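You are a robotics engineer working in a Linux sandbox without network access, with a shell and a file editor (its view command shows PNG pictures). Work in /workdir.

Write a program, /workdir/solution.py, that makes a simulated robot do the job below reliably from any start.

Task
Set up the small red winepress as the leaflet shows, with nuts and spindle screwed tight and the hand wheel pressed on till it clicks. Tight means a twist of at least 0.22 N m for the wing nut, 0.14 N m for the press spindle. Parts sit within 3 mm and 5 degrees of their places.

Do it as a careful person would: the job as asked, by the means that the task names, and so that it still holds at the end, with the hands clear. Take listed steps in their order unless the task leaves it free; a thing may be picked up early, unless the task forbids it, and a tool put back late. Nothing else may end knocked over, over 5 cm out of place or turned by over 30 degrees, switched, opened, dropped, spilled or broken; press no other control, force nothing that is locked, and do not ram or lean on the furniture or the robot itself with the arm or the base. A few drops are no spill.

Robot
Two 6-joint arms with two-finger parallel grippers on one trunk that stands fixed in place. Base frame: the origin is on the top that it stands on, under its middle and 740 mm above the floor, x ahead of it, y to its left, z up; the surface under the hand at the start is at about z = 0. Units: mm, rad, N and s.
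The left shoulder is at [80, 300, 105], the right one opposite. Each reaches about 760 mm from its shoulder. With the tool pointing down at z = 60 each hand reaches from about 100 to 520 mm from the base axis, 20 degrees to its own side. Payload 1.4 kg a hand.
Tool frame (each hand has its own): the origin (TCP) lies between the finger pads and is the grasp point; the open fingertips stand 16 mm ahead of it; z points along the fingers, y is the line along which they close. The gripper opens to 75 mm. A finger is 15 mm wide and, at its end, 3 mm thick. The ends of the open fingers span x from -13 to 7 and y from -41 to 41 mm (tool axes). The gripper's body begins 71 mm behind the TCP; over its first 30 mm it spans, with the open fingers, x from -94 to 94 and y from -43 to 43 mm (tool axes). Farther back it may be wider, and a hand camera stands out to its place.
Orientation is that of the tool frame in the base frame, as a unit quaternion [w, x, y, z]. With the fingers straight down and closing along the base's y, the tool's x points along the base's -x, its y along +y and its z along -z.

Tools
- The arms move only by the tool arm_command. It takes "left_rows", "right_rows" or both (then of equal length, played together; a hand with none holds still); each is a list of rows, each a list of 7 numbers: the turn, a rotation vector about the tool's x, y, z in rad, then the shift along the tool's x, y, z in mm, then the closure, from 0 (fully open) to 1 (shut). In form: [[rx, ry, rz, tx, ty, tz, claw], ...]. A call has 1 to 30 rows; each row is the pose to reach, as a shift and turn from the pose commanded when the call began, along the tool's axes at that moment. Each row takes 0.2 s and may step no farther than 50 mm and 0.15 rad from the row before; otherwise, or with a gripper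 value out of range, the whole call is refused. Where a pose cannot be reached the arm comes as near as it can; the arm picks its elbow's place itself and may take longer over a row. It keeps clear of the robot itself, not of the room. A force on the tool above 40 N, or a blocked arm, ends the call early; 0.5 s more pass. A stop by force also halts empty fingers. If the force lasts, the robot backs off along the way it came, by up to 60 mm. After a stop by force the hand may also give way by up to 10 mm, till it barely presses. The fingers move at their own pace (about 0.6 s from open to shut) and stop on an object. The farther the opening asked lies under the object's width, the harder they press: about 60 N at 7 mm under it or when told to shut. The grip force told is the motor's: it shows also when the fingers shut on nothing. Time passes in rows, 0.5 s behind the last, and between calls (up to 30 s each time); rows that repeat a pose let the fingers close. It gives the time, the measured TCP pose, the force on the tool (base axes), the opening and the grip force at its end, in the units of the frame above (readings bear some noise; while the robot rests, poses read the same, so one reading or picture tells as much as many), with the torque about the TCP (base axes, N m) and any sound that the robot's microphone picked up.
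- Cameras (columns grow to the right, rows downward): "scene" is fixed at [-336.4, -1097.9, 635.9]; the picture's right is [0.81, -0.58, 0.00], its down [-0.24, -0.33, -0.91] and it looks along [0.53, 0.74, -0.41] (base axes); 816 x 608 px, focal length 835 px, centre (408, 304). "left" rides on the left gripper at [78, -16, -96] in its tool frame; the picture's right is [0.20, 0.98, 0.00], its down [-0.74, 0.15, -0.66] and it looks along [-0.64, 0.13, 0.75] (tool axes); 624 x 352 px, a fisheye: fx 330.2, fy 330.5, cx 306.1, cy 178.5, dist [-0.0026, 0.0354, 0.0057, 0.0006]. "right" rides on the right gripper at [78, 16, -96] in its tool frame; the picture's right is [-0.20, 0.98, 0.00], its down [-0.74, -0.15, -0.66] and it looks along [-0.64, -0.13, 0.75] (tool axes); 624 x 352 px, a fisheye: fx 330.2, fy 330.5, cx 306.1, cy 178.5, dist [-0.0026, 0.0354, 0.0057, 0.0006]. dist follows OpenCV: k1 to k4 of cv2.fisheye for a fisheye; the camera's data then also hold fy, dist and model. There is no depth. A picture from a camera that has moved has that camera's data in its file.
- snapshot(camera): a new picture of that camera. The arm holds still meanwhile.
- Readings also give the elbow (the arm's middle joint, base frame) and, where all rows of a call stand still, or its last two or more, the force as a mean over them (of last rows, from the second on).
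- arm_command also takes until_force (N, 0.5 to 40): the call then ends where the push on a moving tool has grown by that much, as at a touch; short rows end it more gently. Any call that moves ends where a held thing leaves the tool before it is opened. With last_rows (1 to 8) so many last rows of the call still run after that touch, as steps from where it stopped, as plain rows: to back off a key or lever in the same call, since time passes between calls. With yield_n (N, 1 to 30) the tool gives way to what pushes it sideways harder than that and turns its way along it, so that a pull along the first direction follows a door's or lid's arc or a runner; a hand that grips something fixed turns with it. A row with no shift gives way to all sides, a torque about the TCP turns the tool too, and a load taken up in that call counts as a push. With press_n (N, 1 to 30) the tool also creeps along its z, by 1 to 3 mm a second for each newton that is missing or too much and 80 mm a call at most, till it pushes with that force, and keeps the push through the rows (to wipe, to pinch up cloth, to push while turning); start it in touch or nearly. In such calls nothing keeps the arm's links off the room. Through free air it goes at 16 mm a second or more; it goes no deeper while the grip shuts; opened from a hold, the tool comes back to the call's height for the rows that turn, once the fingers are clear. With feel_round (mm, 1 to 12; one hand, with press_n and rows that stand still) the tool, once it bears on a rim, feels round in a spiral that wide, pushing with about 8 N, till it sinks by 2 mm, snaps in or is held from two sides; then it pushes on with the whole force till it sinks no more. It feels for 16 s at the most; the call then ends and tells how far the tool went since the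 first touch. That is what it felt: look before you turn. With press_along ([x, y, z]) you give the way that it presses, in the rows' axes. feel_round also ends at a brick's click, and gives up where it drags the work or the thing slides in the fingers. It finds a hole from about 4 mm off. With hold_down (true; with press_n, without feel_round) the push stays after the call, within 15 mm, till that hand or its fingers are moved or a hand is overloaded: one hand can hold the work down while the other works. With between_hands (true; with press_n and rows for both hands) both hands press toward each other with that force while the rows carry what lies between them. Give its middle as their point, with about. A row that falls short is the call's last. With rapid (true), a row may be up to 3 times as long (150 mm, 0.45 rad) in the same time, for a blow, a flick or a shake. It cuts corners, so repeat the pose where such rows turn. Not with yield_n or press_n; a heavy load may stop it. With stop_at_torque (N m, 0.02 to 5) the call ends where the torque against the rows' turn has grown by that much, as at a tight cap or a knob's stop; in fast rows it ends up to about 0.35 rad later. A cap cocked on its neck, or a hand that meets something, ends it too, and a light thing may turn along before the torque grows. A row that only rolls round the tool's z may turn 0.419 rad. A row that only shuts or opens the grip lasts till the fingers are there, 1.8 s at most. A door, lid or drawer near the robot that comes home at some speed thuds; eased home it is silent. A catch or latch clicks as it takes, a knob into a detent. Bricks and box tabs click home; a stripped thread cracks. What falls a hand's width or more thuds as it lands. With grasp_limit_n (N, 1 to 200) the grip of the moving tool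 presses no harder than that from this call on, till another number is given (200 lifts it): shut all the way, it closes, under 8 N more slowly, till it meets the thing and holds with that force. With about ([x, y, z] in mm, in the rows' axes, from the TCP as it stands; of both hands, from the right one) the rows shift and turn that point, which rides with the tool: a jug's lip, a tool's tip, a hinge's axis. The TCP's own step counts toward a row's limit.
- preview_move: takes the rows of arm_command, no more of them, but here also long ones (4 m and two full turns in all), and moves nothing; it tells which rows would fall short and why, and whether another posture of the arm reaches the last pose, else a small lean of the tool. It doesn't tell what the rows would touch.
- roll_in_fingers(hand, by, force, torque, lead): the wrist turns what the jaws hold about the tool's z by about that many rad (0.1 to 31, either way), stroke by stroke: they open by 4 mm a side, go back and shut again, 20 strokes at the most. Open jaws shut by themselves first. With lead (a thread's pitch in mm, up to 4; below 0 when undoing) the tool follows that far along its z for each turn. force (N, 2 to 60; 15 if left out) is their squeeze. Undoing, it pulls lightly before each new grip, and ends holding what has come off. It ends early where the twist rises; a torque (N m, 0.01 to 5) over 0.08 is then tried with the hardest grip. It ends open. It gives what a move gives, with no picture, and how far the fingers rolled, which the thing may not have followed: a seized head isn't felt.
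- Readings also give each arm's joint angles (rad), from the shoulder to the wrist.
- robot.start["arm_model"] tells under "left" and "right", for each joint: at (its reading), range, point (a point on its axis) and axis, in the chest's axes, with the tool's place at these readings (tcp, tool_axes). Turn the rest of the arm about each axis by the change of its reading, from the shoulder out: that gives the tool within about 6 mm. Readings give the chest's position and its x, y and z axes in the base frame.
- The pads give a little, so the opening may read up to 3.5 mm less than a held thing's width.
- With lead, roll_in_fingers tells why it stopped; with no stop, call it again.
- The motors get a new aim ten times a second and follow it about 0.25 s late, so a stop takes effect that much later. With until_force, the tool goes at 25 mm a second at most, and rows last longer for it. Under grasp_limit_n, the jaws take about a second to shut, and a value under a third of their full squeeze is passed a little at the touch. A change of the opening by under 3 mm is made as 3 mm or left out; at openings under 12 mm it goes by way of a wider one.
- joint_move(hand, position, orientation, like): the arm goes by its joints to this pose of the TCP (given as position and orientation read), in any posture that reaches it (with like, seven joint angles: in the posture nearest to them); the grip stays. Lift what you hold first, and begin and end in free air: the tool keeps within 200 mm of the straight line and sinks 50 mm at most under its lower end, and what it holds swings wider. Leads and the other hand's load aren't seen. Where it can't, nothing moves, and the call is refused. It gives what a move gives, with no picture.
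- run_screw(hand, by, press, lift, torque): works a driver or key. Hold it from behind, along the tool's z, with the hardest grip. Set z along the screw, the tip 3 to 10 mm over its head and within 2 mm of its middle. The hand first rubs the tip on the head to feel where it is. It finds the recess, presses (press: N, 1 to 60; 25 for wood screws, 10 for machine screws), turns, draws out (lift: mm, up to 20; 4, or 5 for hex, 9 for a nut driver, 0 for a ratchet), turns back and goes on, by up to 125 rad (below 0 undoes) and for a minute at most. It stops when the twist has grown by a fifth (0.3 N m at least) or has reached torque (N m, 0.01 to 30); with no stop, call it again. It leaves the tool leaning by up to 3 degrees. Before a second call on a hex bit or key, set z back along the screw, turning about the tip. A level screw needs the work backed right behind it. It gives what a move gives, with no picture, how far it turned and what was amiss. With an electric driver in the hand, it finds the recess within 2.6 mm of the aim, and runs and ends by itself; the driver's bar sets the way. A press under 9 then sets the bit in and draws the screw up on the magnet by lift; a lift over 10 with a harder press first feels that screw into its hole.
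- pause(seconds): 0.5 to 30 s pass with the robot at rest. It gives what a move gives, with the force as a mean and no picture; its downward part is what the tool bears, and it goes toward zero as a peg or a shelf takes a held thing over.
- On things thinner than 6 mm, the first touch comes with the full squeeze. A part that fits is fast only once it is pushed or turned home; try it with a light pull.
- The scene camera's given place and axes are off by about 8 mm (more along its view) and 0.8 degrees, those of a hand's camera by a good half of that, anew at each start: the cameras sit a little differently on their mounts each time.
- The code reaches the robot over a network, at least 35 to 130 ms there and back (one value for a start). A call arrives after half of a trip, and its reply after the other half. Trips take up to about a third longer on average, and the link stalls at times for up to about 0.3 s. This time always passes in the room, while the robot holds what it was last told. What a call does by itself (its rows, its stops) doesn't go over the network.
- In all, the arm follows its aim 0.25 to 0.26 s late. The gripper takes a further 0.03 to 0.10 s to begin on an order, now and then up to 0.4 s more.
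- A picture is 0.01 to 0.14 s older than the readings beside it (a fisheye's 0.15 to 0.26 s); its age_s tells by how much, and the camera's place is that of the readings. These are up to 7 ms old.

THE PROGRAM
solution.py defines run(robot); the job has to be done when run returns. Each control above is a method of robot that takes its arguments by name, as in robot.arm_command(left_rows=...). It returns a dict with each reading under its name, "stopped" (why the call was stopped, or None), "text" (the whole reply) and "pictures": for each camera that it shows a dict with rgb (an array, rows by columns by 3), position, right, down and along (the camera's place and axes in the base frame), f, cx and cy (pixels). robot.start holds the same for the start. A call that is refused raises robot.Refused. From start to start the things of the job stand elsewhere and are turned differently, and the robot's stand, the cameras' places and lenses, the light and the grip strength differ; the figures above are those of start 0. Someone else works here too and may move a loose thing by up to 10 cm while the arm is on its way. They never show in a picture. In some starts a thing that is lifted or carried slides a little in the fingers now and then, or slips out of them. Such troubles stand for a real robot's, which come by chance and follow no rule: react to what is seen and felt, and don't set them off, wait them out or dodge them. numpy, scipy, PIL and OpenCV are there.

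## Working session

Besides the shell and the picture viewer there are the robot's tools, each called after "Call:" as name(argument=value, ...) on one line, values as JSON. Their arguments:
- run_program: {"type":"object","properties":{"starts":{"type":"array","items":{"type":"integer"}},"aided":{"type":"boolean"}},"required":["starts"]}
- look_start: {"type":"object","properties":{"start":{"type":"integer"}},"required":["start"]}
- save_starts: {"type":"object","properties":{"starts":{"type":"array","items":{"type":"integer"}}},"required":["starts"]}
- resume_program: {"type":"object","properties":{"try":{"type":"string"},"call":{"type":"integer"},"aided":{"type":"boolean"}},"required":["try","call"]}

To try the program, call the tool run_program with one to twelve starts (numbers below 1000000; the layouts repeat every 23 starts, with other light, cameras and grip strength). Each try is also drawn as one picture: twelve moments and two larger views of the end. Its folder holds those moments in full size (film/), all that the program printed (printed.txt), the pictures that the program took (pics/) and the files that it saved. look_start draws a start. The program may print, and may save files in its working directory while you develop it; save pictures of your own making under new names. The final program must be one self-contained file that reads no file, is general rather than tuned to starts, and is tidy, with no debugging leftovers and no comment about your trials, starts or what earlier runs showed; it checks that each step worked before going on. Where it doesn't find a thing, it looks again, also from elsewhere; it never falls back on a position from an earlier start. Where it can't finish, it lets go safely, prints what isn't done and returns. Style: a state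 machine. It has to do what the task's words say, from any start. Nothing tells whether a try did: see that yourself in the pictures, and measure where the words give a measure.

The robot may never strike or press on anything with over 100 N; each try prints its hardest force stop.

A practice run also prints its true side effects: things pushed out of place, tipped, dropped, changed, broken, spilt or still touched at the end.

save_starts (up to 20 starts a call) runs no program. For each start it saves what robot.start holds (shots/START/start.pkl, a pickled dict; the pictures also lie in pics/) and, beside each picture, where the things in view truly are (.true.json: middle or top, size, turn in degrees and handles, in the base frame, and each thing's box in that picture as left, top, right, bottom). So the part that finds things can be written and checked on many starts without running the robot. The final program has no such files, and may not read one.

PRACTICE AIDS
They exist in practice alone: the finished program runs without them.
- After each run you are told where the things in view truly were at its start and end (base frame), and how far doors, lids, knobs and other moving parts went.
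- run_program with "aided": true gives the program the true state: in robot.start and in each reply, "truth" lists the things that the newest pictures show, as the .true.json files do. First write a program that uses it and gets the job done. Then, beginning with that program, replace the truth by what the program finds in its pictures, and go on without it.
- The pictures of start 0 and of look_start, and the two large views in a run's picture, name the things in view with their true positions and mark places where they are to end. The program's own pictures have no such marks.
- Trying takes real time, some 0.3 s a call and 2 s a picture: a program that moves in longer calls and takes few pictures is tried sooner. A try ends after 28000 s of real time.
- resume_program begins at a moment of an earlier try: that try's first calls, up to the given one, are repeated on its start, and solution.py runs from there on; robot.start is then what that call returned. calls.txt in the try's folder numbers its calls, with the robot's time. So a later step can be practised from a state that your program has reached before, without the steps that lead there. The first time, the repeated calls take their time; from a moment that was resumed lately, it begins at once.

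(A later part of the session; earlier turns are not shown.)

```bash
cd /workdir && cat src/10_geometry.py src/60_arm.py src/70_scene.py
```

```text
import enum
import functools
import itertools
import types

import cv2
import numpy as np
from scipy.sparse.csgraph import dijkstra
from scipy.spatial.transform import Rotation

# ---------------------------------------------------------------------------
# Rigid motions (4 x 4 matrices in mm; most functions also take stacks of them)
# ---------------------------------------------------------------------------

UP = np.array([0.0, 0.0, 1.0])
DEG = np.pi / 180
inv = np.linalg.inv


def norm(v):
    return np.linalg.norm(v, axis=-1)


def unit(v):
    return v / (norm(v)[..., None] + 1e-12)


def shift(x=0.0, y=0.0, z=0.0):
    x, y, z = np.broadcast_arrays(x, y, z)
    T = np.tile(np.eye(4), x.shape + (1, 1))
    T[..., 0, 3], T[..., 1, 3], T[..., 2, 3] = x, y, z
    return T


def turn(axis, angle):
    angle = np.asarray(angle, float)
    i, j = (axis + 1) % 3, (axis + 2) % 3
    T = np.tile(np.eye(4), angle.shape + (1, 1))
    T[..., i, i] = T[..., j, j] = np.cos(angle)
    T[..., j, i], T[..., i, j] = np.sin(angle), -np.sin(angle)
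    return T


def motion(v):
    """The motion of a six-vector: shift, then rotation vector."""
    v = np.asarray(v, float)
    T = shift(v[..., 0], v[..., 1], v[..., 2])
    R = Rotation.from_rotvec(np.array(v[..., 3:]).reshape(-1, 3)).as_matrix()
    T[..., :3, :3] = R.reshape(v.shape[:-1] + (3, 3))
    return T


def six_vector(T):
    w = Rotation.from_matrix(T[..., :3, :3].reshape(-1, 3, 3)).as_rotvec()
    return np.concatenate([T[..., :3, 3], w.reshape(T.shape[:-2] + (3,))], -1)


def apply(T, points):
    points = np.asarray(points)
    origin = T[..., None, :3, 3] if points.ndim > 1 else T[..., :3, 3]
    return points @ np.swapaxes(T[..., :3, :3], -1, -2) + origin


def adjoint(T):
    """Carries a small motion (a six-vector) from T's frame into its parent's."""
    R = T[:3, :3]
    return np.block([[R, np.cross(T[:3, 3], R.T).T], [np.zeros((3, 3)), R]])


def about(point, T):
    """The motion T, carried out about a point."""
    return shift(*point) @ T @ shift(*-np.asarray(point, float))


def between(A, B, part):
    """Poses on the straight way from A to B."""
    return A @ motion(np.multiply.outer(part, six_vector(inv(A) @ B)))


def heading(v):
    return np.arctan2(v[..., 1], v[..., 0])


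def angle_between(a, b):
    return np.arccos(np.clip((unit(a) * unit(b)).sum(-1), -1, 1))


def wrap(angle, period=2 * np.pi):
    return (angle + period / 2) % period - period / 2


def lattice(*axes):
    return np.stack(np.meshgrid(*axes, indexing="ij"), -1).reshape(-1, len(axes))


def span(reach, step):
    n = int(round(reach / step))
    return np.arange(-n, n + 1) * float(step)


# ---------------------------------------------------------------------------
# Kinematics. `side` is +1 for the left arm and -1 for the right one.
# ---------------------------------------------------------------------------

JOINT_AXIS = (2, 1, 1, 1, 0, 2)
JOINT_LOW = np.array([-2.5, -1.535, 0.36, -1.535, -1.45, -2.059])
JOINT_HIGH = np.array([2.5, 2.059, 3.054, 1.535, 1.45, 2.059])
TCP_OFFSET = np.array([44.0, 0.0, 166.3])
LINK_MASSES = ((1, (0, 0, 132), 1.4), (2, (-55, 0, 125), 1.0), (3, (0, 0, 50), 0.45),
               (4, (0, 0, 0), 0.4), (5, (10, 0, 70), 0.8))


def links(q, side):
    """The frames of the six joints and of the tool."""
    q = np.asarray(q, float)
    steps = ((60, 300 * side, 0), (20, 0, 105), (0, 0, 264), (-60, 0, 245), (0, 0, 74), (0, 0, 0))
    frames, T = [], np.eye(4)
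    for j, step in enumerate(steps):
        T = T @ shift(*step) @ turn(JOINT_AXIS[j], q[..., j])
        frames.append(T)
    return frames + [T @ shift(*TCP_OFFSET)]


def forward(q, side):
    return links(q, side)[-1]


def inverse(T, side):
    """Joint angles for a tool pose; out of reach, they break the elbow's limit."""
    R = T[..., :3, :3]
    wrist = T[..., :3, 3] - R @ TCP_OFFSET - [60, 300 * side, 105]
    q1 = heading(wrist)
    A = turn(2, -q1)[..., :3, :3] @ R
    q5 = -np.arcsin(np.clip(A[..., 1, 2], -1, 1))
    q6 = np.arctan2(A[..., 1, 0], A[..., 1, 1])
    pitch = np.arctan2(A[..., 0, 2], A[..., 2, 2])
    r = norm(wrist[..., :2]) - 20 - 74 * np.sin(pitch)
    z = wrist[..., 2] - 74 * np.cos(pitch)
    upper, fore = 264.0, np.hypot(245, 60)
    bend = np.arccos(np.clip((r * r + z * z - upper ** 2 - fore ** 2) / (2 * upper * fore), -1, 1))
    q2 = np.arctan2(r, z) - np.arctan2(fore * np.sin(bend), upper + fore * np.cos(bend))
    q3 = bend + np.arctan2(60, 245)
    return np.stack([q1, q2, q3, wrap(pitch - q2 - q3), q5, q6], -1)


def joint_room(q):
    return np.minimum(q - JOINT_LOW, JOINT_HIGH - q).min(-1)


def jacobian(frames, point):
    """Rows per joint: the speed of a point on the tool, and the rate of turning."""
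    axes = np.stack([frames[j][..., :3, JOINT_AXIS[j]] for j in range(6)], -2)
    levers = np.stack([point - frames[j][..., :3, 3] for j in range(6)], -2)
    return np.concatenate([np.cross(axes, levers), axes], -1)


def gravity_torque(q):
    frames, torque = links(q, 0), np.zeros(np.shape(q))
    for link, centre, mass in LINK_MASSES:
        rise = jacobian(frames, apply(frames[link], centre))[..., :link + 1, 2]
        torque[..., :link + 1] -= 9.81e-3 * mass * rise
    return torque
# ---------------------------------------------------------------------------
# Driving a soft arm with friction
# ---------------------------------------------------------------------------

FULL_OPENING = 75.0
STIFFNESS = np.array([80.0, 80.0, 80.0, 10.0, 10.0, 10.0]) * 1000
SLACK = np.array([0.12, 0.12, 0.15, 0.2, 0.2, 0.2]) * DEG
READING_NOISE = np.full(6, 0.03 * DEG)
MOUNTS = {1: motion([78, -16, -96, -0.599, -0.488, 1.304]), -1: motion([78, 16, -96, -0.516, -0.633, 1.690])}
NO_PUSH = np.zeros(6)


class Trouble(Exception):
    """Something didn't go as it should; the state machine decides what follows."""


def paced(path, speeds):
    """Rows along a joint path, at about the given mm a row for each leg, eased at both ends."""
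    poses = forward(path, 0)
    steps = six_vector(inv(poses[:-1]) @ poses[1:])
    times = np.r_[0, np.cumsum(np.maximum(norm(steps[:, :3]), 330 * norm(steps[:, 3:])) / speeds + 1e-6)]
    rows = int(times[-1]) + 4
    rates = np.minimum(1, np.minimum(np.arange(1, rows + 1) / 2, np.arange(rows, 0, -1) ** 1.5 / 8))
    at = times[-1] * np.cumsum(rates) / rates.sum()
    return np.stack([np.interp(at, times, joint) for joint in path.T], 1)


def within_limits(q, margin):
    return np.clip(q, JOINT_LOW + margin, JOINT_HIGH - margin)


class Friction:
    """Learns how far each joint's aim has to lead the joint: friction, sag and the load's weight."""

    def __init__(self):
        self.belief = Belief()
        band, growth = np.array([0.22, 0.3, 0.3, 0.4, 0.4, 0.3]), np.array([0, 0.1, 0.07, 0.1, 0.1, 0.1])
        self.model = self.belief.add(np.r_[band, growth, np.zeros(12)] * DEG,
                                     np.repeat([0.12, 0.04, 0.15, 0.06], 6) * DEG)
        self.weight = self.belief.add(np.zeros(1), [0.0])

    def terms(self, q, direction):
        load = gravity_torque(q)
        factors = np.stack([direction, direction * np.abs(load), np.ones_like(q), load], -2)
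        frames = links(q, 0)
        lift = jacobian(frames, frames[-1][..., :3, 3])[..., 2] / STIFFNESS
        return np.concatenate([factors[..., k, None, :] * np.eye(6) for k in range(4)] + [lift[..., None]], -1)

    def lead(self, q, direction):
        return self.terms(q, direction + 0 * q) @ np.r_[self.model.value, self.weight.value]

    def learn(self, q, direction, lead):
        weight = np.diag(np.where(np.abs(direction) > 0.99, 1 / (0.2 * DEG) ** 2, 1 / (0.7 * DEG) ** 2))
        surprise = np.clip(lead - self.lead(q, direction), -3 * DEG, 3 * DEG)
        self.belief.loosen(self.model, np.repeat([0.01, 0, 0.04, 0], 6) * DEG)
        self.belief.update([[(self.terms(q, direction), weight, weight @ surprise)]])

    def expect_load(self, spread):
        self.belief.reset(self.weight, np.zeros(1), [spread])


class Arm:
    def __init__(self, robot, belief, hand):
        self.robot, self.belief, self.hand = robot, belief, hand
        self.side = 1 if hand == "left" else -1
        base = Frame(belief, None, belief.add(np.eye(4), [8, 8, 8, 0.03, 0.03, 0.03]))
        flex, flex_spread = np.array([[0, 0.7, 0.95, 7, 13, 13], [0.1, 0.4, 0.4, 2, 3, 4]]) / 1000
        errors = belief.add(np.r_[np.zeros(6), flex], np.r_[np.full(6, 0.035), flex_spread])
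        self.tool = Tool(base, self.side, errors, belief.add(np.zeros(6), SLACK), self.joints(robot.start))
        self.eye = Frame(belief, self.tool, belief.add(MOUNTS[self.side], [3, 3, 5, 0.006, 0.006, 0.006]))
        self.friction, self.wood = Friction(), np.zeros(3)
        self.reply, self.held, self.claw = robot.start, None, 0.0
        self.forget_aim()

    q = property(lambda self: self.tool.q)
    pose = property(lambda self: self.tool.pose)
    opening = property(lambda self: self.reply[self.hand + "_opening"])
    twist = property(lambda self: self.reply[self.hand + "_ft_torque"][2])
    base = property(lambda self: np.array([60.0, 300.0 * self.side, 0.0]))

    def joints(self, reply):
        q = np.array(reply[self.hand + "_joint angles"], float)[[0, 1, 3, 4, 5, 6]]
        return (q - [0, 0, 0, 0, np.pi / 2, 0]) * [-self.side, 1, 1, 1, -self.side, -self.side]

    def read(self, reply):
        q = self.joints(reply)
        self.belief.fade(self.tool.slack, np.exp(-norm(q - self.q) / 1.5), SLACK)
        self.belief.loosen(self.tool.slack, READING_NOISE)
        self.reply, self.tool.q = reply, q

    def forget_aim(self):
        """Rows count from the commanded pose; after a stop that is only known roughly."""
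        self.aim, self.aim_known, self.direction = self.q, False, np.zeros(6)

    def fix_aim(self):
        """In free air, a joint move makes the commanded pose known again."""
        if self.aim_known:
            return
        aim = within_limits(self.aim, 0.02)
        pose = forward(aim, self.side)
        x, y, z, w = Rotation.from_matrix(pose[:3, :3]).as_quat().tolist()
        try:
            self.read(self.robot.joint_move(hand=self.hand, position=pose[:3, 3].tolist(), orientation=[w, x, y, z]))
            self.aim, self.aim_known = aim, True
        except self.robot.Refused:
            pass

    def send(self, aims, **options):
        """Plays joint aims as rows, split where a step or a call would be too long."""
        aims = np.r_[[self.aim], within_limits(aims, 0.005)]
        poses = forward(aims, self.side)
        steps = six_vector(inv(poses[:-1]) @ poses[1:])
        parts = np.maximum(norm(steps[:, :3]) / 46, norm(steps[:, 3:]) / 0.14).astype(int) + 1
        aims = np.concatenate([np.linspace(a, b, n + 1)[1:] for a, b, n in zip(aims, aims[1:], parts)])
        for chunk in np.array_split(aims, -(-len(aims) // 30)):
            steps = six_vector(inv(forward(self.aim, self.side)) @ forward(chunk, self.side))
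            rows = np.c_[steps[:, 3:], steps[:, :3], np.full(len(steps), self.claw)].tolist()
            try:
                reply = self.robot.arm_command(**{self.hand + "_rows": rows}, **options)
            except self.robot.Refused as refusal:
                raise Trouble(f"a move of the {self.hand} arm was refused: {refusal}")
            self.read(reply)
            self.aim = chunk[-1]
            if reply["stopped"] or any("out of reach" in key for key in reply):
                self.forget_aim()
                raise Trouble(f"the {self.hand} arm stopped short: {reply['stopped'] or 'out of reach'}")

    def lead_for(self, rows, push=NO_PUSH, point=None):
        """The aims that take the joints along the rows while the tool exerts `push` at `point`."""
        directions, last = [], self.q
        for q in rows:
            self.direction = np.clip(self.direction + (q - last) / (0.08 * DEG), -1, 1)
            directions.append(self.direction)
            last = q
        frames = self.tool.frames(rows)
        at = frames[-1][:, :3, 3] if point is None else apply(frames[-1], point)
        torque = np.einsum("rjk,rk->rj", jacobian(frames, at), push + np.zeros((len(rows), 6)))
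        return rows + self.friction.lead(rows, np.array(directions)) + torque / STIFFNESS

    def follow(self, path, speed=32, free=True):
        """Runs along a joint path. In free air, the arm's lag at the end is learnt from."""
        rows = paced(np.r_[[self.q], path], speed)
        self.send(self.lead_for(np.r_[rows, rows[-1:]]))
        if free:
            self.friction.learn(self.q, self.direction, self.aim - self.q)

    def straight(self, pose, start=None):
        """The joint path on which the tool goes straight to a pose."""
        return self.tool.joints_for(between(self.pose if start is None else start, pose, np.linspace(0, 1, 13)[1:]))

    def relax(self):
        """Takes the strain off the joints, so that the tool stays where it is and pushes nothing."""
        self.direction = np.zeros(6)
        self.send(np.linspace(self.aim, self.q + self.friction.lead(self.q, self.direction), 3)[1:])

    def grip(self, opening, force=200):
        self.claw = float(np.clip(1 - opening / FULL_OPENING, 0, 1))
        self.send([self.aim] * 2, grasp_limit_n=force)

    def still_picture(self):
        """A picture that keeps its camera's place when the arm moves on."""
        return self.snapshot(types.SimpleNamespace(pose=self.eye.pose, local=self.eye.local))

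    def snapshot(self, eye=None):
        data = self.robot.snapshot(camera=self.hand)["pictures"][self.hand]
        return Picture(data, eye or self.eye, self.opening, self.wood)
# ---------------------------------------------------------------------------
# The scene: both arms and all things, kept up to date from pictures
# ---------------------------------------------------------------------------

# Postures of the left arm (mirrored for the right) whose pictures cover its side of the table.
SURVEY = np.array([
    [1.3, -0.15, 1.5, 1.4, 0.7, -1.9], [1.1, 0.2, 1.35, 1.3, 0.95, -1.85], [1.05, -0.35, 1.85, 1.4, 0.95, -1.85],
    [0.05, -0.1, 1.55, 1.25, 0.8, -1.8], [-0.35, 0.1, 1.25, 1.3, 0.45, -1.8], [-0.2, -0.4, 1.55, 1.45, 0, 0],
    [-0.35, -0.2, 1.55, 1.45, -0.8, 1.85], [0.25, -0.1, 1.65, 1.3, -0.85, 1.8], [-0.3, -0.55, 1.85, 1.45, -0.9, 1.8]])
SURVEY_OPENINGS = (75, 15, 45, 15, 15, 75, 15, 30, 15)
PARK = np.array([0.6, -0.5, 1.6, 1.35, 0, 0])
FINDING_ORDER = ("press", "ring", "hoop", "yoke", "rack", "block", "plunger", "wheel", "beaker", "parcel", "spindle", "nut")
ON_TABLE = np.array([1, 1, 0.02, 2e-4, 2e-4, 0.02])
USUAL_SUPPORT = {"parcel": 0.32, "spindle": 0.48}
COARSE_TO_FINE = ((12, 5), (8, 2.5), (4, 1.3), (3, 0.8))


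def mirrored(q, side):
    return q * [side, 1, 1, 1, side, side]


class Sighting:
    """A shape that is fixed to a frame, as one picture shows it."""

    def __init__(self, picture, frame, shape, screens, reach, offset=np.eye(4)):
        self.picture, self.frame, self.offset = picture, frame, offset
        self.edges = Edges(picture, shape, self.pose, screens, reach)

    @property
    def pose(self):
        return inv(self.picture.eye.pose) @ self.frame.pose @ self.offset

    def term(self, blur):
        T, G = self.frame.relative(self.picture.eye)
        return (adjoint(inv(self.offset)) @ G, *self.edges.pull(T @ self.offset, blur))


class Scene:
    def __init__(self, robot):
        self.belief = Belief()
        self.arms = [Arm(robot, self.belief, hand) for hand in ("left", "right")]
        counts = dict.fromkeys(SHAPES, 1) | {"stave": 8, "nut": 2}
        self.things = [Thing(self.belief, kind) for kind, count in counts.items() for _ in range(count)]
        self.press, self.bench = self.one("press"), None

    def all(self, kind):
        return [thing for thing in self.things if thing.kind == kind]

    def one(self, kind):
        return self.all(kind)[0]

    def fit(self, sightings, schedule):
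        """Updates the belief from the sightings that `sightings(reach)` makes, coarse to fine."""
        def rounds():
            for reach, blur in schedule:
                seen = [sighting for sighting in sightings(reach) if sighting.edges.count > 3]
                for _ in range(3):
                    yield [sighting.term(blur) for sighting in seen]
        self.belief.update(rounds())

    def sightings(self, pictures, things, reach):
        known = [thing for thing in self.things if thing.known]
        poses = np.array([thing.pose for thing in known])
        for picture in pictures:
            seen = inv(picture.eye.pose) @ poses
            middles = np.array([apply(T, thing.shape.middle) for T, thing in zip(seen, known)])
            cones = np.arcsin(np.minimum(1, [thing.shape.radius for thing in known] / norm(middles)))
            for k, thing in enumerate(known):
                if thing in things and angle_between(middles[k], UP) < 1.0 + cones[k]:
                    near = np.flatnonzero(angle_between(middles, middles[k]) < cones + cones[k])
                    screens = [apply(seen[j], known[j].shape.triangles) for j in near if j != k]
                    yield Sighting(picture, thing, thing.shape, [picture.gripper] + screens, reach)

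    def finger_sightings(self, pictures, reach):
        for picture, side in itertools.product(pictures, (1, -1)):
            others = np.r_[GRIPPER_BODY.triangles, FINGERS[-side].triangles - [0, side * picture.opening / 2, 0]]
            screens = [apply(inv(picture.eye.local.value), others)]
            yield Sighting(picture, picture.eye.parent, FINGERS[side], screens, reach, shift(y=side * picture.opening / 2))

    def survey(self):
        """Takes pictures from above with both hands. Each keeps the arm's slack at its moment."""
        for arm in self.arms:
            arm.fix_aim()
            part = np.linspace(0, 1, 9)[1:]
            lean = turn(2, arm.q[0]) @ turn(1, -0.55 * part) @ turn(2, -arm.q[0])
            lift = shift(z=(270 - arm.pose[2, 3]) * part) @ about(arm.pose[:3, 3], lean) @ arm.pose
            arm.follow(np.r_[arm.tool.joints_for(lift), [mirrored(PARK, arm.side)]])
        pictures = []
        for arm in self.arms:
            for q, opening in zip(mirrored(SURVEY, arm.side), SURVEY_OPENINGS):
                arm.claw = 1 - opening / FULL_OPENING
                arm.follow(np.linspace(arm.q, q, 30))
                tool = Tool(arm.tool.parent, arm.side, arm.tool.errors, self.belief.add(np.zeros(6), SLACK), arm.q)
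                pictures.append(arm.snapshot(Frame(self.belief, tool, arm.eye.local)))
            arm.follow(np.linspace(arm.q, mirrored(PARK, arm.side), 30))
        return pictures

    def calibrate(self, pictures):
        """Finds the arms' errors from the fingers, from shared features and from the table's plane."""
        self.fit(lambda reach: self.finger_sightings(pictures, reach), ((24, 10),) + COARSE_TO_FINE)
        for picture in pictures:
            picture.place_gripper()
        features = {picture: picture.features() for picture in pictures}
        overlaps = [Overlap(a, b, features) for a, b in itertools.combinations(pictures, 2)]
        overlaps = [overlap for overlap in overlaps if overlap.rays.shape[1] >= 8]
        self.belief.update([overlap.term(blur) for overlap in overlaps] for blur in (30, 20, 12, 8, 5, 3, 2, 1, 1))
        table = table_plane(pictures)
        for arm in self.arms:
            arm.tool.parent.local.value = inv(table) @ arm.tool.parent.pose
        ahead = level_grid((120, -150), (500, 150), 10).reshape(-1, 3)
        for arm in self.arms:
            own = [(picture, apply(inv(picture.eye.pose), ahead)) for picture in pictures if picture.wood is arm.wood]
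            seen = [picture.tints_at(points[picture.shows(points, [picture.gripper])]) for picture, points in own]
            arm.wood[:] = np.median(np.concatenate(seen), 0)
        return overlaps

    def take_stock(self):
        """Surveys the table, calibrates both arms and finds the things."""
        lasting = len(self.belief.unknowns)
        pictures = self.survey()
        overlaps = self.calibrate(pictures)
        top = TopView(pictures, AREA)
        self.bench = Bench(top)
        sheet = find_leaflet(np.concatenate([overlap.points() for overlap in overlaps]))
        if sheet is not None:
            self.one("leaflet").put(sheet, ON_TABLE * [2, 2, 1, 1, 1, 0.5])
        for kind in FINDING_ORDER:
            for thing in self.all(kind):
                self.locate(thing, top, RESTS[kind][:1])
        self.fit(lambda reach: self.sightings(pictures, self.parts(), reach), COARSE_TO_FINE[2:])
        self.belief.drop_after(lasting)

    def parts(self):
        return [thing for thing in self.things if thing.known and thing.kind != "leaflet"]

    def support(self, picture, thing):
        """The share of a thing's outline that the picture bears out; None if it hardly shows the thing."""
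        for sighting in self.sightings([picture], [thing], 3):
            if sighting.edges.count > 12:
                return sighting.edges.agreement(sighting.pose, 0.9).mean()

    def examine(self, arm, thing, doubt, frame=None, instead=None):
        """Fits the scene to a new picture and tells how well it bears the thing out.

        The fit is tried with the thing as it was, with it shifted by `doubt`, and with it at `instead`.
        """
        picture, eye = arm.snapshot(), arm.eye.pose[:3, 3]
        near = [other for other in self.parts() if other is thing or norm(other.middle - eye) < 200 + other.shape.radius]
        before, outcomes = self.belief.save(), []
        for scale, handicap, pose in [(0.1, 0, None), (1, 0.03, None)] + [(0.3, 0, instead)] * (instead is not None):
            self.belief.restore(before)
            if pose is not None:
                thing.local.value = thing.local.value @ inv(thing.pose) @ pose
            thing.loosen(scale * doubt, frame)
            self.fit(lambda reach: self.sightings([picture], near, reach), COARSE_TO_FINE)
            outcomes.append(((self.support(picture, thing) or 0) - handicap, self.belief.save()))
        support, state = max(outcomes, key=lambda outcome: outcome[0])
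        self.belief.restore(state)
        return support / USUAL_SUPPORT.get(thing.kind, 0.7)

    def locate(self, thing, top, rests):
        """Looks for a thing wherever the table is free, and tells whether it was found."""
        thing.known = False
        shape = FULL_RACK if thing.kind == "rack" and not self.one("stave").parent else thing.shape
        grid = top.grid + 4 * UP
        allowed = (self.bench.inset(grid) > -12) & (np.minimum(self.distance(grid, 10), STAND.distance(grid)) > 3)
        screens = {picture: [picture.gripper] for picture in top.pictures}
        guesses = [Guess(thing.kind, shape, pose, top.pictures, screens) for rest in rests
                   for pose in top.candidates(thing.kind, shape, *rest, allowed, 3 if shape.radius > 50 else 8)]
        guesses = [guess for guess in guesses if self.distance(apply(guess.pose, shape.skin), 0).min() > -5
                   and sum(norm(guess.middle - place) < 10 for place in thing.missed_at) < 2]
        best = max(guesses, key=lambda guess: guess.merit, default=None)
        if best and best.merit > 0.15:
            thing.put(best.pose, 2 * ON_TABLE)
            for stave, place in zip(self.all("stave"), RACK_PLACES if shape is FULL_RACK else ()):
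                stave.put(best.pose @ place, [0.4, 0.4, 0.1, 0.002, 0.002, 0.01], thing)
        return thing.known

    def distance(self, points, enough, but=()):
        """The distance of points from the things, exact up to `enough`."""
        nearest = np.full(points.shape[:-1], float(enough))
        solids = [(thing.shape, thing.pose) for thing in self.things if thing.known and thing not in but]
        for shape, pose in solids:
            offsets = points - apply(pose, shape.middle)
            near = np.einsum("...i,...i", offsets, offsets) < (shape.radius + enough) ** 2
            if near.any():
                nearest[near] = np.minimum(nearest[near], shape.distance(apply(inv(pose), points[near])))
        return nearest
```

```bash
cd /workdir && cat src/75_paths.py src/78_parts.py src/80_plans.py
```

```text
# ---------------------------------------------------------------------------
# Paths that keep clear of the table, the things and the robot itself
# ---------------------------------------------------------------------------

WIDE = 28.0
HIGH = np.array([0, -0.35, 1.25, 1.3, 0, 0])
SMALL_SHIFTS = shift(*(9 * unit(lattice((-1, 0, 1), (-1, 0, 1), (0, 1))[np.arange(18) != 8] * 1.0)).T)
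SMALL_TURNS = np.concatenate([shift(z=3) @ turn(axis, [-0.08, 0.08]) for axis in range(3)])


def hand_balls(side, opening):
    finger = FINGER_BALLS + [0, opening / 2, 0, 0]
    return np.r_[finger, finger * [1, -1, 1, 1], HAND_BALLS, [CAMERA_BALL * [1, side, 1, 1]]]


def joint_line(a, b):
    return np.linspace(a, b, int(np.abs((b - a) * [2, 2, 2, 1, 1, 0.6]).max() / 0.08) + 2)[1:]


class Pilot:
    """Moves one arm through the scene."""

    def __init__(self, scene, arm):
        self.scene, self.arm = scene, arm
        self.other = next(other for other in scene.arms if other is not arm)
        self.random = np.random.default_rng(0)

    def room(self, q, opening, but=(), grasping=False):
        """The least free space round the arm, and what it carries, in each posture."""
        arm, scene = self.arm, self.scene
        hand = hand_balls(arm.side, opening)
        if arm.held and not grasping:
            hand = np.r_[hand, np.c_[apply(arm.held.local.value, arm.held.shape.skin), np.zeros(150)]]
        frames = arm.tool.frames(q)
        groups = [(6, hand), (3, LINK_BALLS[3]), (2, LINK_BALLS[2]), (1, LINK_BALLS[1])]
        points = np.concatenate([apply(frames[link], balls[:, :3]) for link, balls in groups], 1)
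        radii = np.concatenate([balls[:, 3] for _, balls in groups])
        above = points[..., 2] - radii
        if grasping:
            above[:, radii < 1] *= 6
        free = np.minimum(above - scene.bench.height(points), scene.distance(points, 80, (*but, arm.held)) - radii)
        coarse = np.flatnonzero((radii[:-3] > 5) | (np.arange(len(radii) - 3) % 5 == 0))
        robot = STAND.distance(points[:, coarse])
        robot[:, :-5] = np.minimum(robot[:, :-5], UPPER_ARM.distance(apply(inv(frames[1]), points[:, coarse[:-5]])))
        if not grasping:
            robot = np.minimum(robot, self.room_from_other(points[:, coarse]))
        return np.minimum(free.min(1), (robot - radii[coarse]).min(1)).clip(None, WIDE)

    def room_from_other(self, points):
        frames = self.other.tool.frames(self.other.q)
        groups = [*LINK_BALLS.items(), (6, np.array([(0, 0, -20, 60), (-44, 0, -90, 75), (70, 0, -100, 40)]))]
        centres = np.concatenate([apply(frames[link], balls[:, :3]) for link, balls in groups])
        return (norm(points[..., None, :] - centres) - np.concatenate([balls[:, 3] for _, balls in groups])).min(-1)

    def way_out(self, q):
        """Small steps that lead from a posture up and away into wide free space."""
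        tool, opening = self.arm.tool, self.arm.opening
        path, room = [q], self.room(q[None], opening)[0]
        while room < WIDE and len(path) < 25:
            pose = tool.pose_at(path[-1])
            moves = np.r_[SMALL_SHIFTS, about(pose[:3, 3], SMALL_TURNS)]
            options = within_limits(tool.joints_for(moves @ pose), 0.03)
            rooms = self.room(options, opening)
            rises = tool.pose_at(options)[:, 2, 3] - pose[2, 3]
            best = np.argmax(rooms + 0.25 * rises - 3 * norm(options - path[-1]))
            path.append(options[best])
            room = rooms[best]

    def bridge(self, start, goal):
        """The shortest free path over random raised postures; legs are checked as they are needed."""
        opening = self.arm.opening
        needed = min(WIDE - 6, self.room(np.array([start, goal]), opening).min() - 2)
        for scatter in (0.1, 0.25, 0.4):
            nodes = start + self.random.uniform(-0.1, 1.1, (80, 1)) * (goal - start)
            nodes[:, 1:4] += self.random.uniform(0, 1.1, (80, 1)) * (HIGH - nodes)[:, 1:4]
            nodes = within_limits(nodes + self.random.normal(0, scatter, nodes.shape), 0.05)
            nodes = np.r_[[start, goal], nodes[self.room(nodes, opening) >= WIDE]]
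            lengths = norm((nodes[:, None] - nodes) * [2, 2, 2, 1, 1, 0.6]) + 0.2
            free = set()
            for _ in range(80):
                _, before = dijkstra(lengths, indices=1, return_predecessors=True)
                stops = [0]
                while before[stops[-1]] >= 0:
                    stops.append(before[stops[-1]])
                legs = list(zip(stops, stops[1:]))
                for i, j in [leg for leg in legs if leg not in free]:
                    if self.room(joint_line(nodes[i], nodes[j]), opening).min() < needed:
                        lengths[i, j] = lengths[j, i] = 0
                        break
                    free.add((i, j))
                else:
                    if legs:
                        return np.concatenate([joint_line(nodes[i], nodes[j]) for i, j in legs])
                    break
        raise Trouble(f"the {self.arm.hand} arm finds no free path")

    def run(self, path):
        self.arm.follow(path, np.clip(1.3 * self.room(path, self.arm.opening), 8, 36))

    def travel(self, goal):
        """Goes to a posture, by the shortest way if that is no tighter than its ends."""
        arm = self.arm
        goal = within_limits(goal, 0.02)
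        path = joint_line(arm.q, goal)
        rooms = self.room(np.r_[[arm.q], path], arm.opening)
        if rooms.min() < min(rooms[0], rooms[-1]) - 1 or (rooms < WIDE - 6).sum() > 5:
            out, back = self.way_out(arm.q), self.way_out(goal)[::-1]
            path = np.r_[out[1:], self.bridge(out[-1], back[0]), back[1:]]
        self.run(path)

    def viewpoint(self, point, distance, pitch, unlike=()):
        """A free posture whose camera sees a point from about `pitch` above, unlike the given directions."""
        arm = self.arm
        azimuth, down, roll, extra = lattice(span(180, 20)[1:], pitch + span(15, 15), span(180, 20)[1:], (0, 60, 140)).T
        sights = shift(*point) @ turn(2, azimuth * DEG) @ turn(1, (90 + down) * DEG) @ shift(z=-distance - extra)
        q = arm.tool.joints_for(sights @ turn(2, roll * DEG) @ turn(0, -0.27) @ inv(arm.eye.local.value))
        cost = 0.3 * norm(q - arm.q) + np.abs(down - pitch) / 30 + extra / 50
        for direction in unlike:
            cost += 3 * np.abs(sights[:, :3, 2] @ direction) ** 2
        order = [k for k in np.argsort(cost) if joint_room(q[k]) > 0.08]
        for chosen in np.array_split(np.array(order[:300], int), 10) if len(order) >= 10 else ():
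            lines = np.linspace(sights[chosen, :3, 3], point + 45 * -sights[chosen, :3, 2], 14, axis=1)
            clear = np.minimum(self.scene.distance(lines, 10, [self.other.held]), self.room_from_other(lines) + 35)
            good = chosen[(clear.min(1) > 3) & (self.room(q[chosen], arm.opening) > WIDE - 6)]
            if len(good):
                return q[good[0]]

    def park(self):
        if np.abs(self.arm.q - mirrored(PARK, self.arm.side)).max() > 0.1:
            self.travel(mirrored(PARK, self.arm.side))
# ---------------------------------------------------------------------------
# How each part is held, where it goes and how it gets there
# ---------------------------------------------------------------------------

def spins(count):
    return turn(2, np.arange(count) * 2 * np.pi / count)


def key(z, xy=(0, 0), lean=(0, 0), twist=0, down=0, along=(0, 0)):
    """A pose relative to a seat (mm, degrees), with the force that the hand exerts there (N)."""
    return np.array([*xy, z, lean[0] * DEG, lean[1] * DEG, twist * DEG, *along, -down], float)


def wiggle(z, twist, down):
    return [key(z, twist=share * twist, down=down) for share in (0, 1, -1, 0)]


def rock(high, low, lean, down):
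    """Goes down while leaning to all sides in turn, so that a close fit doesn't jam."""
    leans = np.array([(1, 0), (0, 1), (-1, 0), (0, -1), (0, 0)]) * lean
    return [key(z, lean=way, down=down) for z, way in zip(np.linspace(high, low, 5), leans)]


class Hold:
    """A pinch at a point of a part, closing along `azimuth`, with the tool pitched about that line."""

    def __init__(self, point, azimuth, width, depth, pitch, fit_to_seat=False):
        self.pinch = shift(*point) @ turn(2, (azimuth - 90) * DEG) @ turn(1, np.pi - pitch)
        self.pose, self.width, self.pitch = self.pinch @ shift(z=-depth), width, pitch
        self.opening, self.fit_to_seat = min(FULL_OPENING, width + 15), fit_to_seat


class Part:
    """One step of the leaflet.

    `seats` lie in the frame of `base`. The part looks the same after each of the `twins` and fits its
    seat after each of the `turns`. `entry` leads through free air to just above the seat or its `rim`,
    `catch` finds the way past that rim, and `home` leads on to where the part is let go. The `spare`
    pinches serve only to move the part on the table.
    """

    def __init__(self, base, seats, twins, pinches, entry, home, rim=None, catch=(), turns=None, spare=(),
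                 force=200, lift=16):
        self.base, self.seats, self.rim, self.force, self.lift = base, seats, rim, force, lift
        self.twins, self.turns = twins, twins if turns is None else turns
        self.entry, self.catch, self.home = (np.reshape(keys, (-1, 9)) for keys in (entry, catch, home))
        self.course = np.r_[self.entry, self.catch[1::2], self.home[-1:]]
        self.course[:, 2] = self.course[:, 2].clip(0)
        self.holds = [Hold(*pinch, pitch, pinch in pinches and abs(pitch) < 1.25) for pinch in (*pinches, *spare)
                      for pitch in span(130, 5) * DEG]


class Thread:
    """How a screwed part is turned: the pinches to take it by, and the twist at which it is surely tight."""

    def __init__(self, lead, twins, pinches, opening, snug, tight):
        self.lead, self.twins, self.pinches, self.opening = lead, twins, pinches, opening
        self.snug, self.tight = snug, tight


class Berth:
    """A seat, with the turn in which a part goes into it."""

    def __init__(self, base, seat, turned):
        self.base, self.seat, self.turned = base, seat, turned

    frame = property(lambda self: self.base.pose @ self.seat)

    def pose(self, keys):
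        return self.frame @ motion(keys[..., :6]) @ self.turned

    def offset(self, thing):
        """How far a thing is beside its seat and above it (mm), and how far it leans (rad)."""
        T = inv(self.frame) @ thing.pose
        return norm(T[:2, 3]), T[2, 3], angle_between(T[:3, 2], UP)


ROUND = spins(24)
FLIPPED = about((0, 0, STAVE_LENGTH / 2), turn(0, np.pi))
CORNER_FIRST = (-4, 7)
SPINDLE_SEAT = PLATE_TOP + PARCEL_HEIGHT + PLUNGER_HEIGHT - SHOULDER_Z
PARTS = {
    "beaker": Part("press", [shift(*BEAKER_SPOT, SPOT_TOP)], ROUND, [((0, 0, 28), 0, 53, 10)], force=20,
                   entry=[key(12, (-11, -11)), key(2, (-11, -11)), key(2)], home=[key(-1, down=0.5)]),
    "ring": Part("press", [shift(z=TRAY_FLOOR)], spins(8), [((47.3, 0, 15), azimuth, 18.6, 10) for azimuth in (0, 180)],
                 entry=[key(16), key(7)], rim=np.inf, home=[*wiggle(1.5, 2, 1), key(-1, down=1)]),
    "parcel": Part("press", [shift(z=PLATE_TOP)], ROUND, [((0, 0, 23), 0, 58, 10)], force=4,
                   entry=[key(26), key(4)], home=[key(-1, down=0.5)]),
    "stave": Part("ring", spins(8) @ shift(x=SLOT_RADIUS), np.r_[spins(2), FLIPPED @ spins(2)],
                  [((0, 0, 78), 0, 12, 8), ((0, 0, 78), 90, 26, 11)], turns=spins(2), lift=28,
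                  entry=[key(32, lean=CORNER_FIRST), key(27, (-2, -2.5), CORNER_FIRST)], rim=RING_HEIGHT,
                  catch=[key(21, (-2, -2.5), CORNER_FIRST, down=1), key(20.5, (0, 0), CORNER_FIRST, down=1, along=(2, 1.7)),
                         key(19.5, down=1, along=(1.2, 1)), key(18, down=1)],
                  home=rock(14, -2, 0.8, 1.5)),
    "hoop": Part("ring", [shift(z=STAVE_LENGTH - HOOP_SKIRT)], spins(8),
                 [((50.4, 0, 14.5), azimuth, 15, 11) for azimuth in (0, 180)],
                 entry=[key(24), key(16.5)], rim=HOOP_SKIRT, catch=wiggle(10, 2, 1), home=[key(7, down=1)]),
    "plunger": Part("press", [shift(z=PLATE_TOP + PARCEL_HEIGHT)], ROUND, [((0, 0, 57), 0, 27.4, 10)],
                    entry=[key(64), key(30), key(5)], home=[key(-1, down=0.5)]),
    "yoke": Part("press", [shift(z=SHOULDER_Z) @ turn(2, np.pi / 2)], spins(2),
                 [((x, 0, 9), 90, 27.8, 11) for x in (0, -35, 35, -70, 70)],
                 entry=[key(33), key(29)], rim=STUD_TOP - SHOULDER_Z, catch=wiggle(22.5, 1, 1), home=rock(18, -1, 0.7, 1.5)),
    "nut": Part("press", shift(y=np.array([-POST_Y, POST_Y]), z=SHOULDER_Z + YOKE_HEIGHT), spins(2),
                [((0, 0, 15), 0, 36.8, 12)], turns=ROUND, entry=[key(20), key(14.5)], rim=11.7,
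                catch=[key(9.5, down=1), key(8, twist=-45, down=1)], home=[key(6.5, twist=-90, down=1.5)]),
    "spindle": Part("yoke", [shift(z=SPINDLE_SEAT)], spins(2), [((0, 0, 56.5), 0, 28, 10)], turns=ROUND,
                    spare=[((0, 0, 8), 0, 13.5, 13), ((0, 0, 28), 0, 13.5, 12)],
                    entry=[key(27), key(21.5)], rim=YOKE_HEIGHT - SPINDLE_SEAT,
                    catch=[key(16, down=1), key(15, twist=-45, down=1)], home=[key(13.5, twist=-90, down=1.5)]),
    "wheel": Part("spindle", [shift(z=HEX_TOP)], ROUND, [((0, 0, 8), 0, 57.4, 12)], entry=[key(21), key(16.5)],
                  rim=PEG_TOP - HEX_TOP, catch=wiggle(11, -8, 1), home=rock(8, 4, 1, 3)),
}
THREADS = {
    "nut": Thread(1.25, spins(2), [((0, 0, 16), 0, 36.8, 11), ((-13, 0, 17), 90, 3.4, 12)], 56, 0.22, 0.34),
    "spindle": Thread(2.5, spins(72), [((0, 0, 56.5), 90, 28, 10)], 46, 0.18, 0.27),
}
# ---------------------------------------------------------------------------
# Choosing arms, holds and postures
# ---------------------------------------------------------------------------

FINGER_EDGE = np.array([6.5, 0.0, 16.0])
THUMB_OPENING = 31.0
CLICK_FORCES = np.arange(6.0, 49, 6)


def descent(*heights):
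    return shift(z=np.array(heights, float))


class Plan:
    """Which arm takes which thing by which hold, and where to: a seat, or a spot on the table."""

    def __init__(self, cost, hand, thing, twin, hold):
        self.cost, self.hand, self.thing, self.twin, self.hold = cost, hand, thing, twin, hold
        self.spot = None


class Planner:
    def __init__(self, scene, hands):
        self.scene, self.hands = scene, hands
        self.random = np.random.default_rng(0)

    def strain(self, hand, poses, opening, thing, lenient=False):
        """How awkward each row of tool poses is; infinite where one is out of reach or collides."""
        q = hand.arm.tool.joints_for(poses)
        slack, cost = joint_room(q).min(-1) + 0.03 * lenient, np.full(poses.shape[:-3], np.inf)
        reached = slack > 0.03
        if reached.any():
            room = hand.room(q[reached].reshape(-1, 6), opening, [thing], True) + 2 * lenient
            room = room.reshape(reached.sum(), -1).min(1)
            cost[reached] = np.where(room > 0.5, 0.1 / slack[reached] + 6 / (room.clip(0) + 1), np.inf)
        return cost

    def holds(self, hand, thing, to_seat):
        """The holds in which the hand touches the part with its pads alone."""
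        holds = [hold for hold in PARTS[thing.kind].holds if hold.fit_to_seat or not to_seat]
        for hold in holds:
            balls = hand_balls(hand.arm.side, hold.opening)
            if (thing.shape.distance(apply(hold.pose, balls[:, :3])) - balls[:, 3]).min() > 2:
                yield hold

    def seatings(self, hand, thing, grasp, width, seat, lenient=False):
        """The strain of putting a part into a seat, for each of the turns in which it fits."""
        part = PARTS[thing.kind]
        poses = Berth(self.scene.one(part.base), seat, part.turns[:, None]).pose(part.course) @ grasp
        return self.strain(hand, poses, width + 8, thing, lenient)

    def berth_for_load(self, hand, seat):
        """The best way into the seat for what the hand holds; None if there is none."""
        thing = hand.arm.held
        part = PARTS[thing.kind]
        costs = self.seatings(hand, thing, inv(thing.local.value), hand.hold.width, seat, lenient=True)
        if np.isfinite(costs.min()):
            return Berth(self.scene.one(part.base), seat, part.turns[costs.argmin()])

    def pickings(self, hand, thing, pose, hold):
        """The strain of taking a part that lies at `pose`, for each of its twins."""
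        part = PARTS[thing.kind]
        poses = descent(0, part.lift) @ pose @ part.twins[:, None] @ hold.pose
        level = np.abs(poses[:, 0, 2, 1]) < 0.1
        pitch = np.arccos(-poses[:, 0, 2, 2].clip(-1, 1))
        cost = np.full(len(poses), np.inf)
        usable = level & (pitch < 71 * DEG)
        if usable.any():
            cost[usable] = self.strain(hand, poses[usable], hold.opening, thing) + 1.5 * pitch[usable] ** 2
        return cost + norm(hold.pinch[:2, 3]) / 70

    def endings(self, thing, seat):
        """The arms and holds with which a part can be put into the seat, with their strain."""
        endings = [(hand, hold, self.seatings(hand, thing, hold.pose, hold.width, seat).min())
                   for hand in self.hands for hold in self.holds(hand, thing, True)]
        return [ending for ending in endings if np.isfinite(ending[2])]

    def hardest(self, thing, seats):
        """The index of the seat that is hardest to get at; it is filled while there is most room."""
        def ease(seat):
            return sum(np.exp(-strain - 3 * hold.pitch ** 2) for _, hold, strain in self.endings(thing, seat)
                       if hold.width == PARTS[thing.kind].holds[0].width)
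        return int(np.argmin([ease(seat) for seat in seats])) if len(seats) > 2 else 0

    def best_pick(self, thing, pose, endings):
        plans = [Plan(np.inf, None, thing, None, None)]
        for hand, hold, strain in endings:
            costs = self.pickings(hand, thing, pose, hold)
            plans.append(Plan(strain + costs.min(), hand, thing, PARTS[thing.kind].twins[costs.argmin()], hold))
        return min(plans, key=lambda plan: plan.cost)

    def clearance(self, thing, poses, enough):
        """The free space round a thing in each of some poses on the table."""
        skin = apply(poses, thing.shape.skin[::5])
        room = np.minimum(self.scene.distance(skin, enough, [thing]), STAND.distance(skin))
        return np.minimum(room, self.scene.bench.inset(skin) + 15).min(-1)

    def free_spots(self, thing, rest, count):
        """Poses in which the thing could rest on the table, the roomiest first."""
        middle = apply(rest, thing.shape.middle) * [1, 1, 0]
        places = self.random.uniform((130, -600, 0), (520, 700, 0), (800, 3))
        poses = shift(*places.T) @ turn(2, self.random.uniform(-np.pi, np.pi, 800)) @ shift(*-middle) @ rest
        room = self.clearance(thing, poses, 50)
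        return poses[room > 22][np.argsort(-room[room > 22], kind="stable")][:count]

    def spot_for_load(self, hand):
        """Where the hand can lay down what it holds."""
        thing = hand.arm.held
        spots = np.concatenate([self.free_spots(thing, rest @ twin, 60) for rest, _ in RESTS[thing.kind]
                                for twin in PARTS[thing.kind].twins[:4]])
        poses = hand.tool_pose(descent(0, 20) @ spots[:, None])
        costs = self.strain(hand, poses, hand.hold.opening, thing) + np.abs(poses[:, 0, 2, 1]) * 10
        if not np.isfinite(costs.min(initial=np.inf)):
            raise Trouble(f"there is no place to lay the {thing.kind} down")
        return spots[costs.argmin()]

    def detour(self, thing, endings):
        """The best way to lay a thing down elsewhere, from where it can go to its seat."""
        starts = []
        for hand in self.hands:
            for hold in self.holds(hand, thing, False):
                costs = self.pickings(hand, thing, thing.pose, hold)
                starts += [Plan(cost, hand, thing, twin, hold) for cost, twin in zip(costs, PARTS[thing.kind].twins)]
        starts = sorted((plan for plan in starts if np.isfinite(plan.cost)), key=lambda plan: plan.cost)
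        starts = [starts[k] for k in np.unique(np.geomspace(1, len(starts), 12).astype(int) - 1)] if starts else []
        best, least = None, np.inf
        endings = sorted(endings, key=lambda ending: ending[2] + ending[1].pitch ** 2)[:12]
        rest = shift(z=-apply(thing.pose, thing.shape.ends.reshape(-1, 3))[:, 2].min()) @ thing.pose
        for spot in self.free_spots(thing, rest if thing.parent else thing.pose, 120) if starts else ():
            onward = self.best_pick(thing, spot, endings).cost
            for plan in starts:
                if onward + plan.cost < least:
                    poses = descent(0, 20) @ spot @ plan.twin @ plan.hold.pose
                    cost = onward + plan.cost + self.strain(plan.hand, poses[None], plan.hold.opening, thing)[0]
                    if cost < least:
                        best, least, plan.spot = plan, cost, spot @ plan.twin
        return best, least

    def plan(self, things, seat):
        """The next carry that takes one of the things to the seat or nearer to it; None if there is none."""
        endings = self.endings(things[0], seat)
        plan = min((self.best_pick(thing, thing.pose, endings) for thing in things), key=lambda plan: plan.cost)
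        if plan.cost > 7:
            for thing in things:
                detour, cost = self.detour(thing, endings)
                if cost + 2 < plan.cost:
                    return detour
        return plan if np.isfinite(plan.cost) else None

    def hook(self, hand, thing, way):
        """The shut fingertips' poses just behind the nearest wall of a thing that is to go along `way`."""
        azimuth, pitch, roll = lattice(span(20, 20), np.arange(5, 66, 10), span(105, 15)).T * DEG
        turned = turn(2, heading(-way) + azimuth) @ turn(1, np.pi - pitch) @ turn(2, roll) @ shift(z=-16)
        balls = hand_balls(hand.arm.side, 0)[:2 * len(FINGER_BALLS)]
        fingers = apply(turned, balls[:, :3])
        lifts = shift(z=2.5 - (fingers[..., 2] - balls[:, 3]).min(1))
        places = shift(*(thing.middle * [1, 1, 0] - span(thing.shape.radius + 30, 4)[:, None] * way).T)
        poses = places @ (lifts @ turned)[:, None]
        gaps = (thing.shape.distance(apply(inv(thing.pose) @ poses, balls[:, :3])) - balls[:, 3]).min(-1)
        behind = np.logical_or.accumulate(gaps < -1, 1) & (gaps > 4)
        return poses[np.arange(len(poses)), behind.argmax(1)][behind.any(1)], pitch[behind.any(1)]

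    def drag(self, thing):
        """The hand, the hooking pose and the shift that draw a thing to where it is easier to take."""
        best, least = None, np.inf
        for hand, angle in itertools.product(self.hands, span(60, 20) * DEG):
            way = apply(turn(2, angle), unit((hand.arm.base - thing.middle) * [1, 1, 0]))
            shifts = np.arange(10, 131, 10)[:, None] * way
            room = self.clearance(thing, shift(*shifts.T) @ thing.pose, 30)
            reach = norm((thing.middle + shifts - hand.arm.base)[:, :2])
            gain = np.where(np.minimum.accumulate(room) > 2, room / 15 - np.abs(reach - 420) / 40, -np.inf)
            if np.isfinite(gain[2:].max()):
                pull = shifts[2 + gain[2:].argmax()]
                poses, pitch = self.hook(hand, thing, way)
                course = np.array([shift(z=25), np.eye(4), shift(*pull / 2), shift(*pull)]) @ poses[:, None]
                costs = self.strain(hand, course, 0, thing) + 3 * pitch ** 2 - gain[2:].max()
                if costs.min(initial=np.inf) < least:
                    best, least = (hand, poses[costs.argmin()], pull), costs.min()
        return best

    def window(self, thing):
        """The hand, its grips and the range of bearings that give the longest strokes on a screwed part."""
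        thread, axis = THREADS[thing.kind], shift(*thing.pose[:3, 3])
        best, most = None, 0
        for hand, pitch in itertools.product(self.hands, np.arange(20, 66, 5) * DEG):
            bearings = heading(thing.middle - hand.arm.base) + span(175, 5) * DEG
            grips = np.array([turn(2, (90 - pinch[1]) * DEG) @ Hold(*pinch, pitch).pose for pinch in thread.pinches])
            free = self.strain(hand, axis @ turn(2, bearings)[:, None] @ grips, thread.opening, thing) < 2.5
            for run in np.split(np.arange(len(free)), np.flatnonzero(np.diff(free)) + 1):
                score = min(len(run), 27) - 4 * pitch
                if free[run[0]] and score > most:
                    best, most = (hand, grips, bearings[run[0]], bearings[run[-1]]), score
        if not best:
            raise Trouble(f"no hand can turn the {thing.kind}")
        return best

    def thumb(self, wheel):
        """The hand and the pose, relative to the wheel's web, in which two fingertips can press hardest."""
        azimuth, pitch = lattice(span(180, 10)[1:], np.arange(15, 61, 5)).T * DEG
        turned = turn(2, azimuth) @ turn(1, np.pi - pitch) @ shift(*-FINGER_EDGE)
        web, options = apply(wheel.pose, WEB_TOP * UP), []
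        for hand in self.hands:
            poses = shift(*web) @ descent(14, -4) @ turned[:, None]
            q = hand.arm.tool.joints_for(shift(*web) @ turned)
            bend = -jacobian(hand.arm.tool.frames(q), web)[..., 2] / STIFFNESS
            force = (CLICK_FORCES * (joint_room(q[:, None] + CLICK_FORCES[:, None] * bend[:, None]) > 0.01)).max(1)
            costs = self.strain(hand, poses, THUMB_OPENING, wheel) - force / 4 + 100 * norm(bend)
            options.append((costs.min(), hand, turned[costs.argmin()]))
        cost, hand, pose = min(options, key=lambda option: option[0])
        if not np.isfinite(cost):
            raise Trouble("no hand can press on the wheel")
        return hand, pose
```

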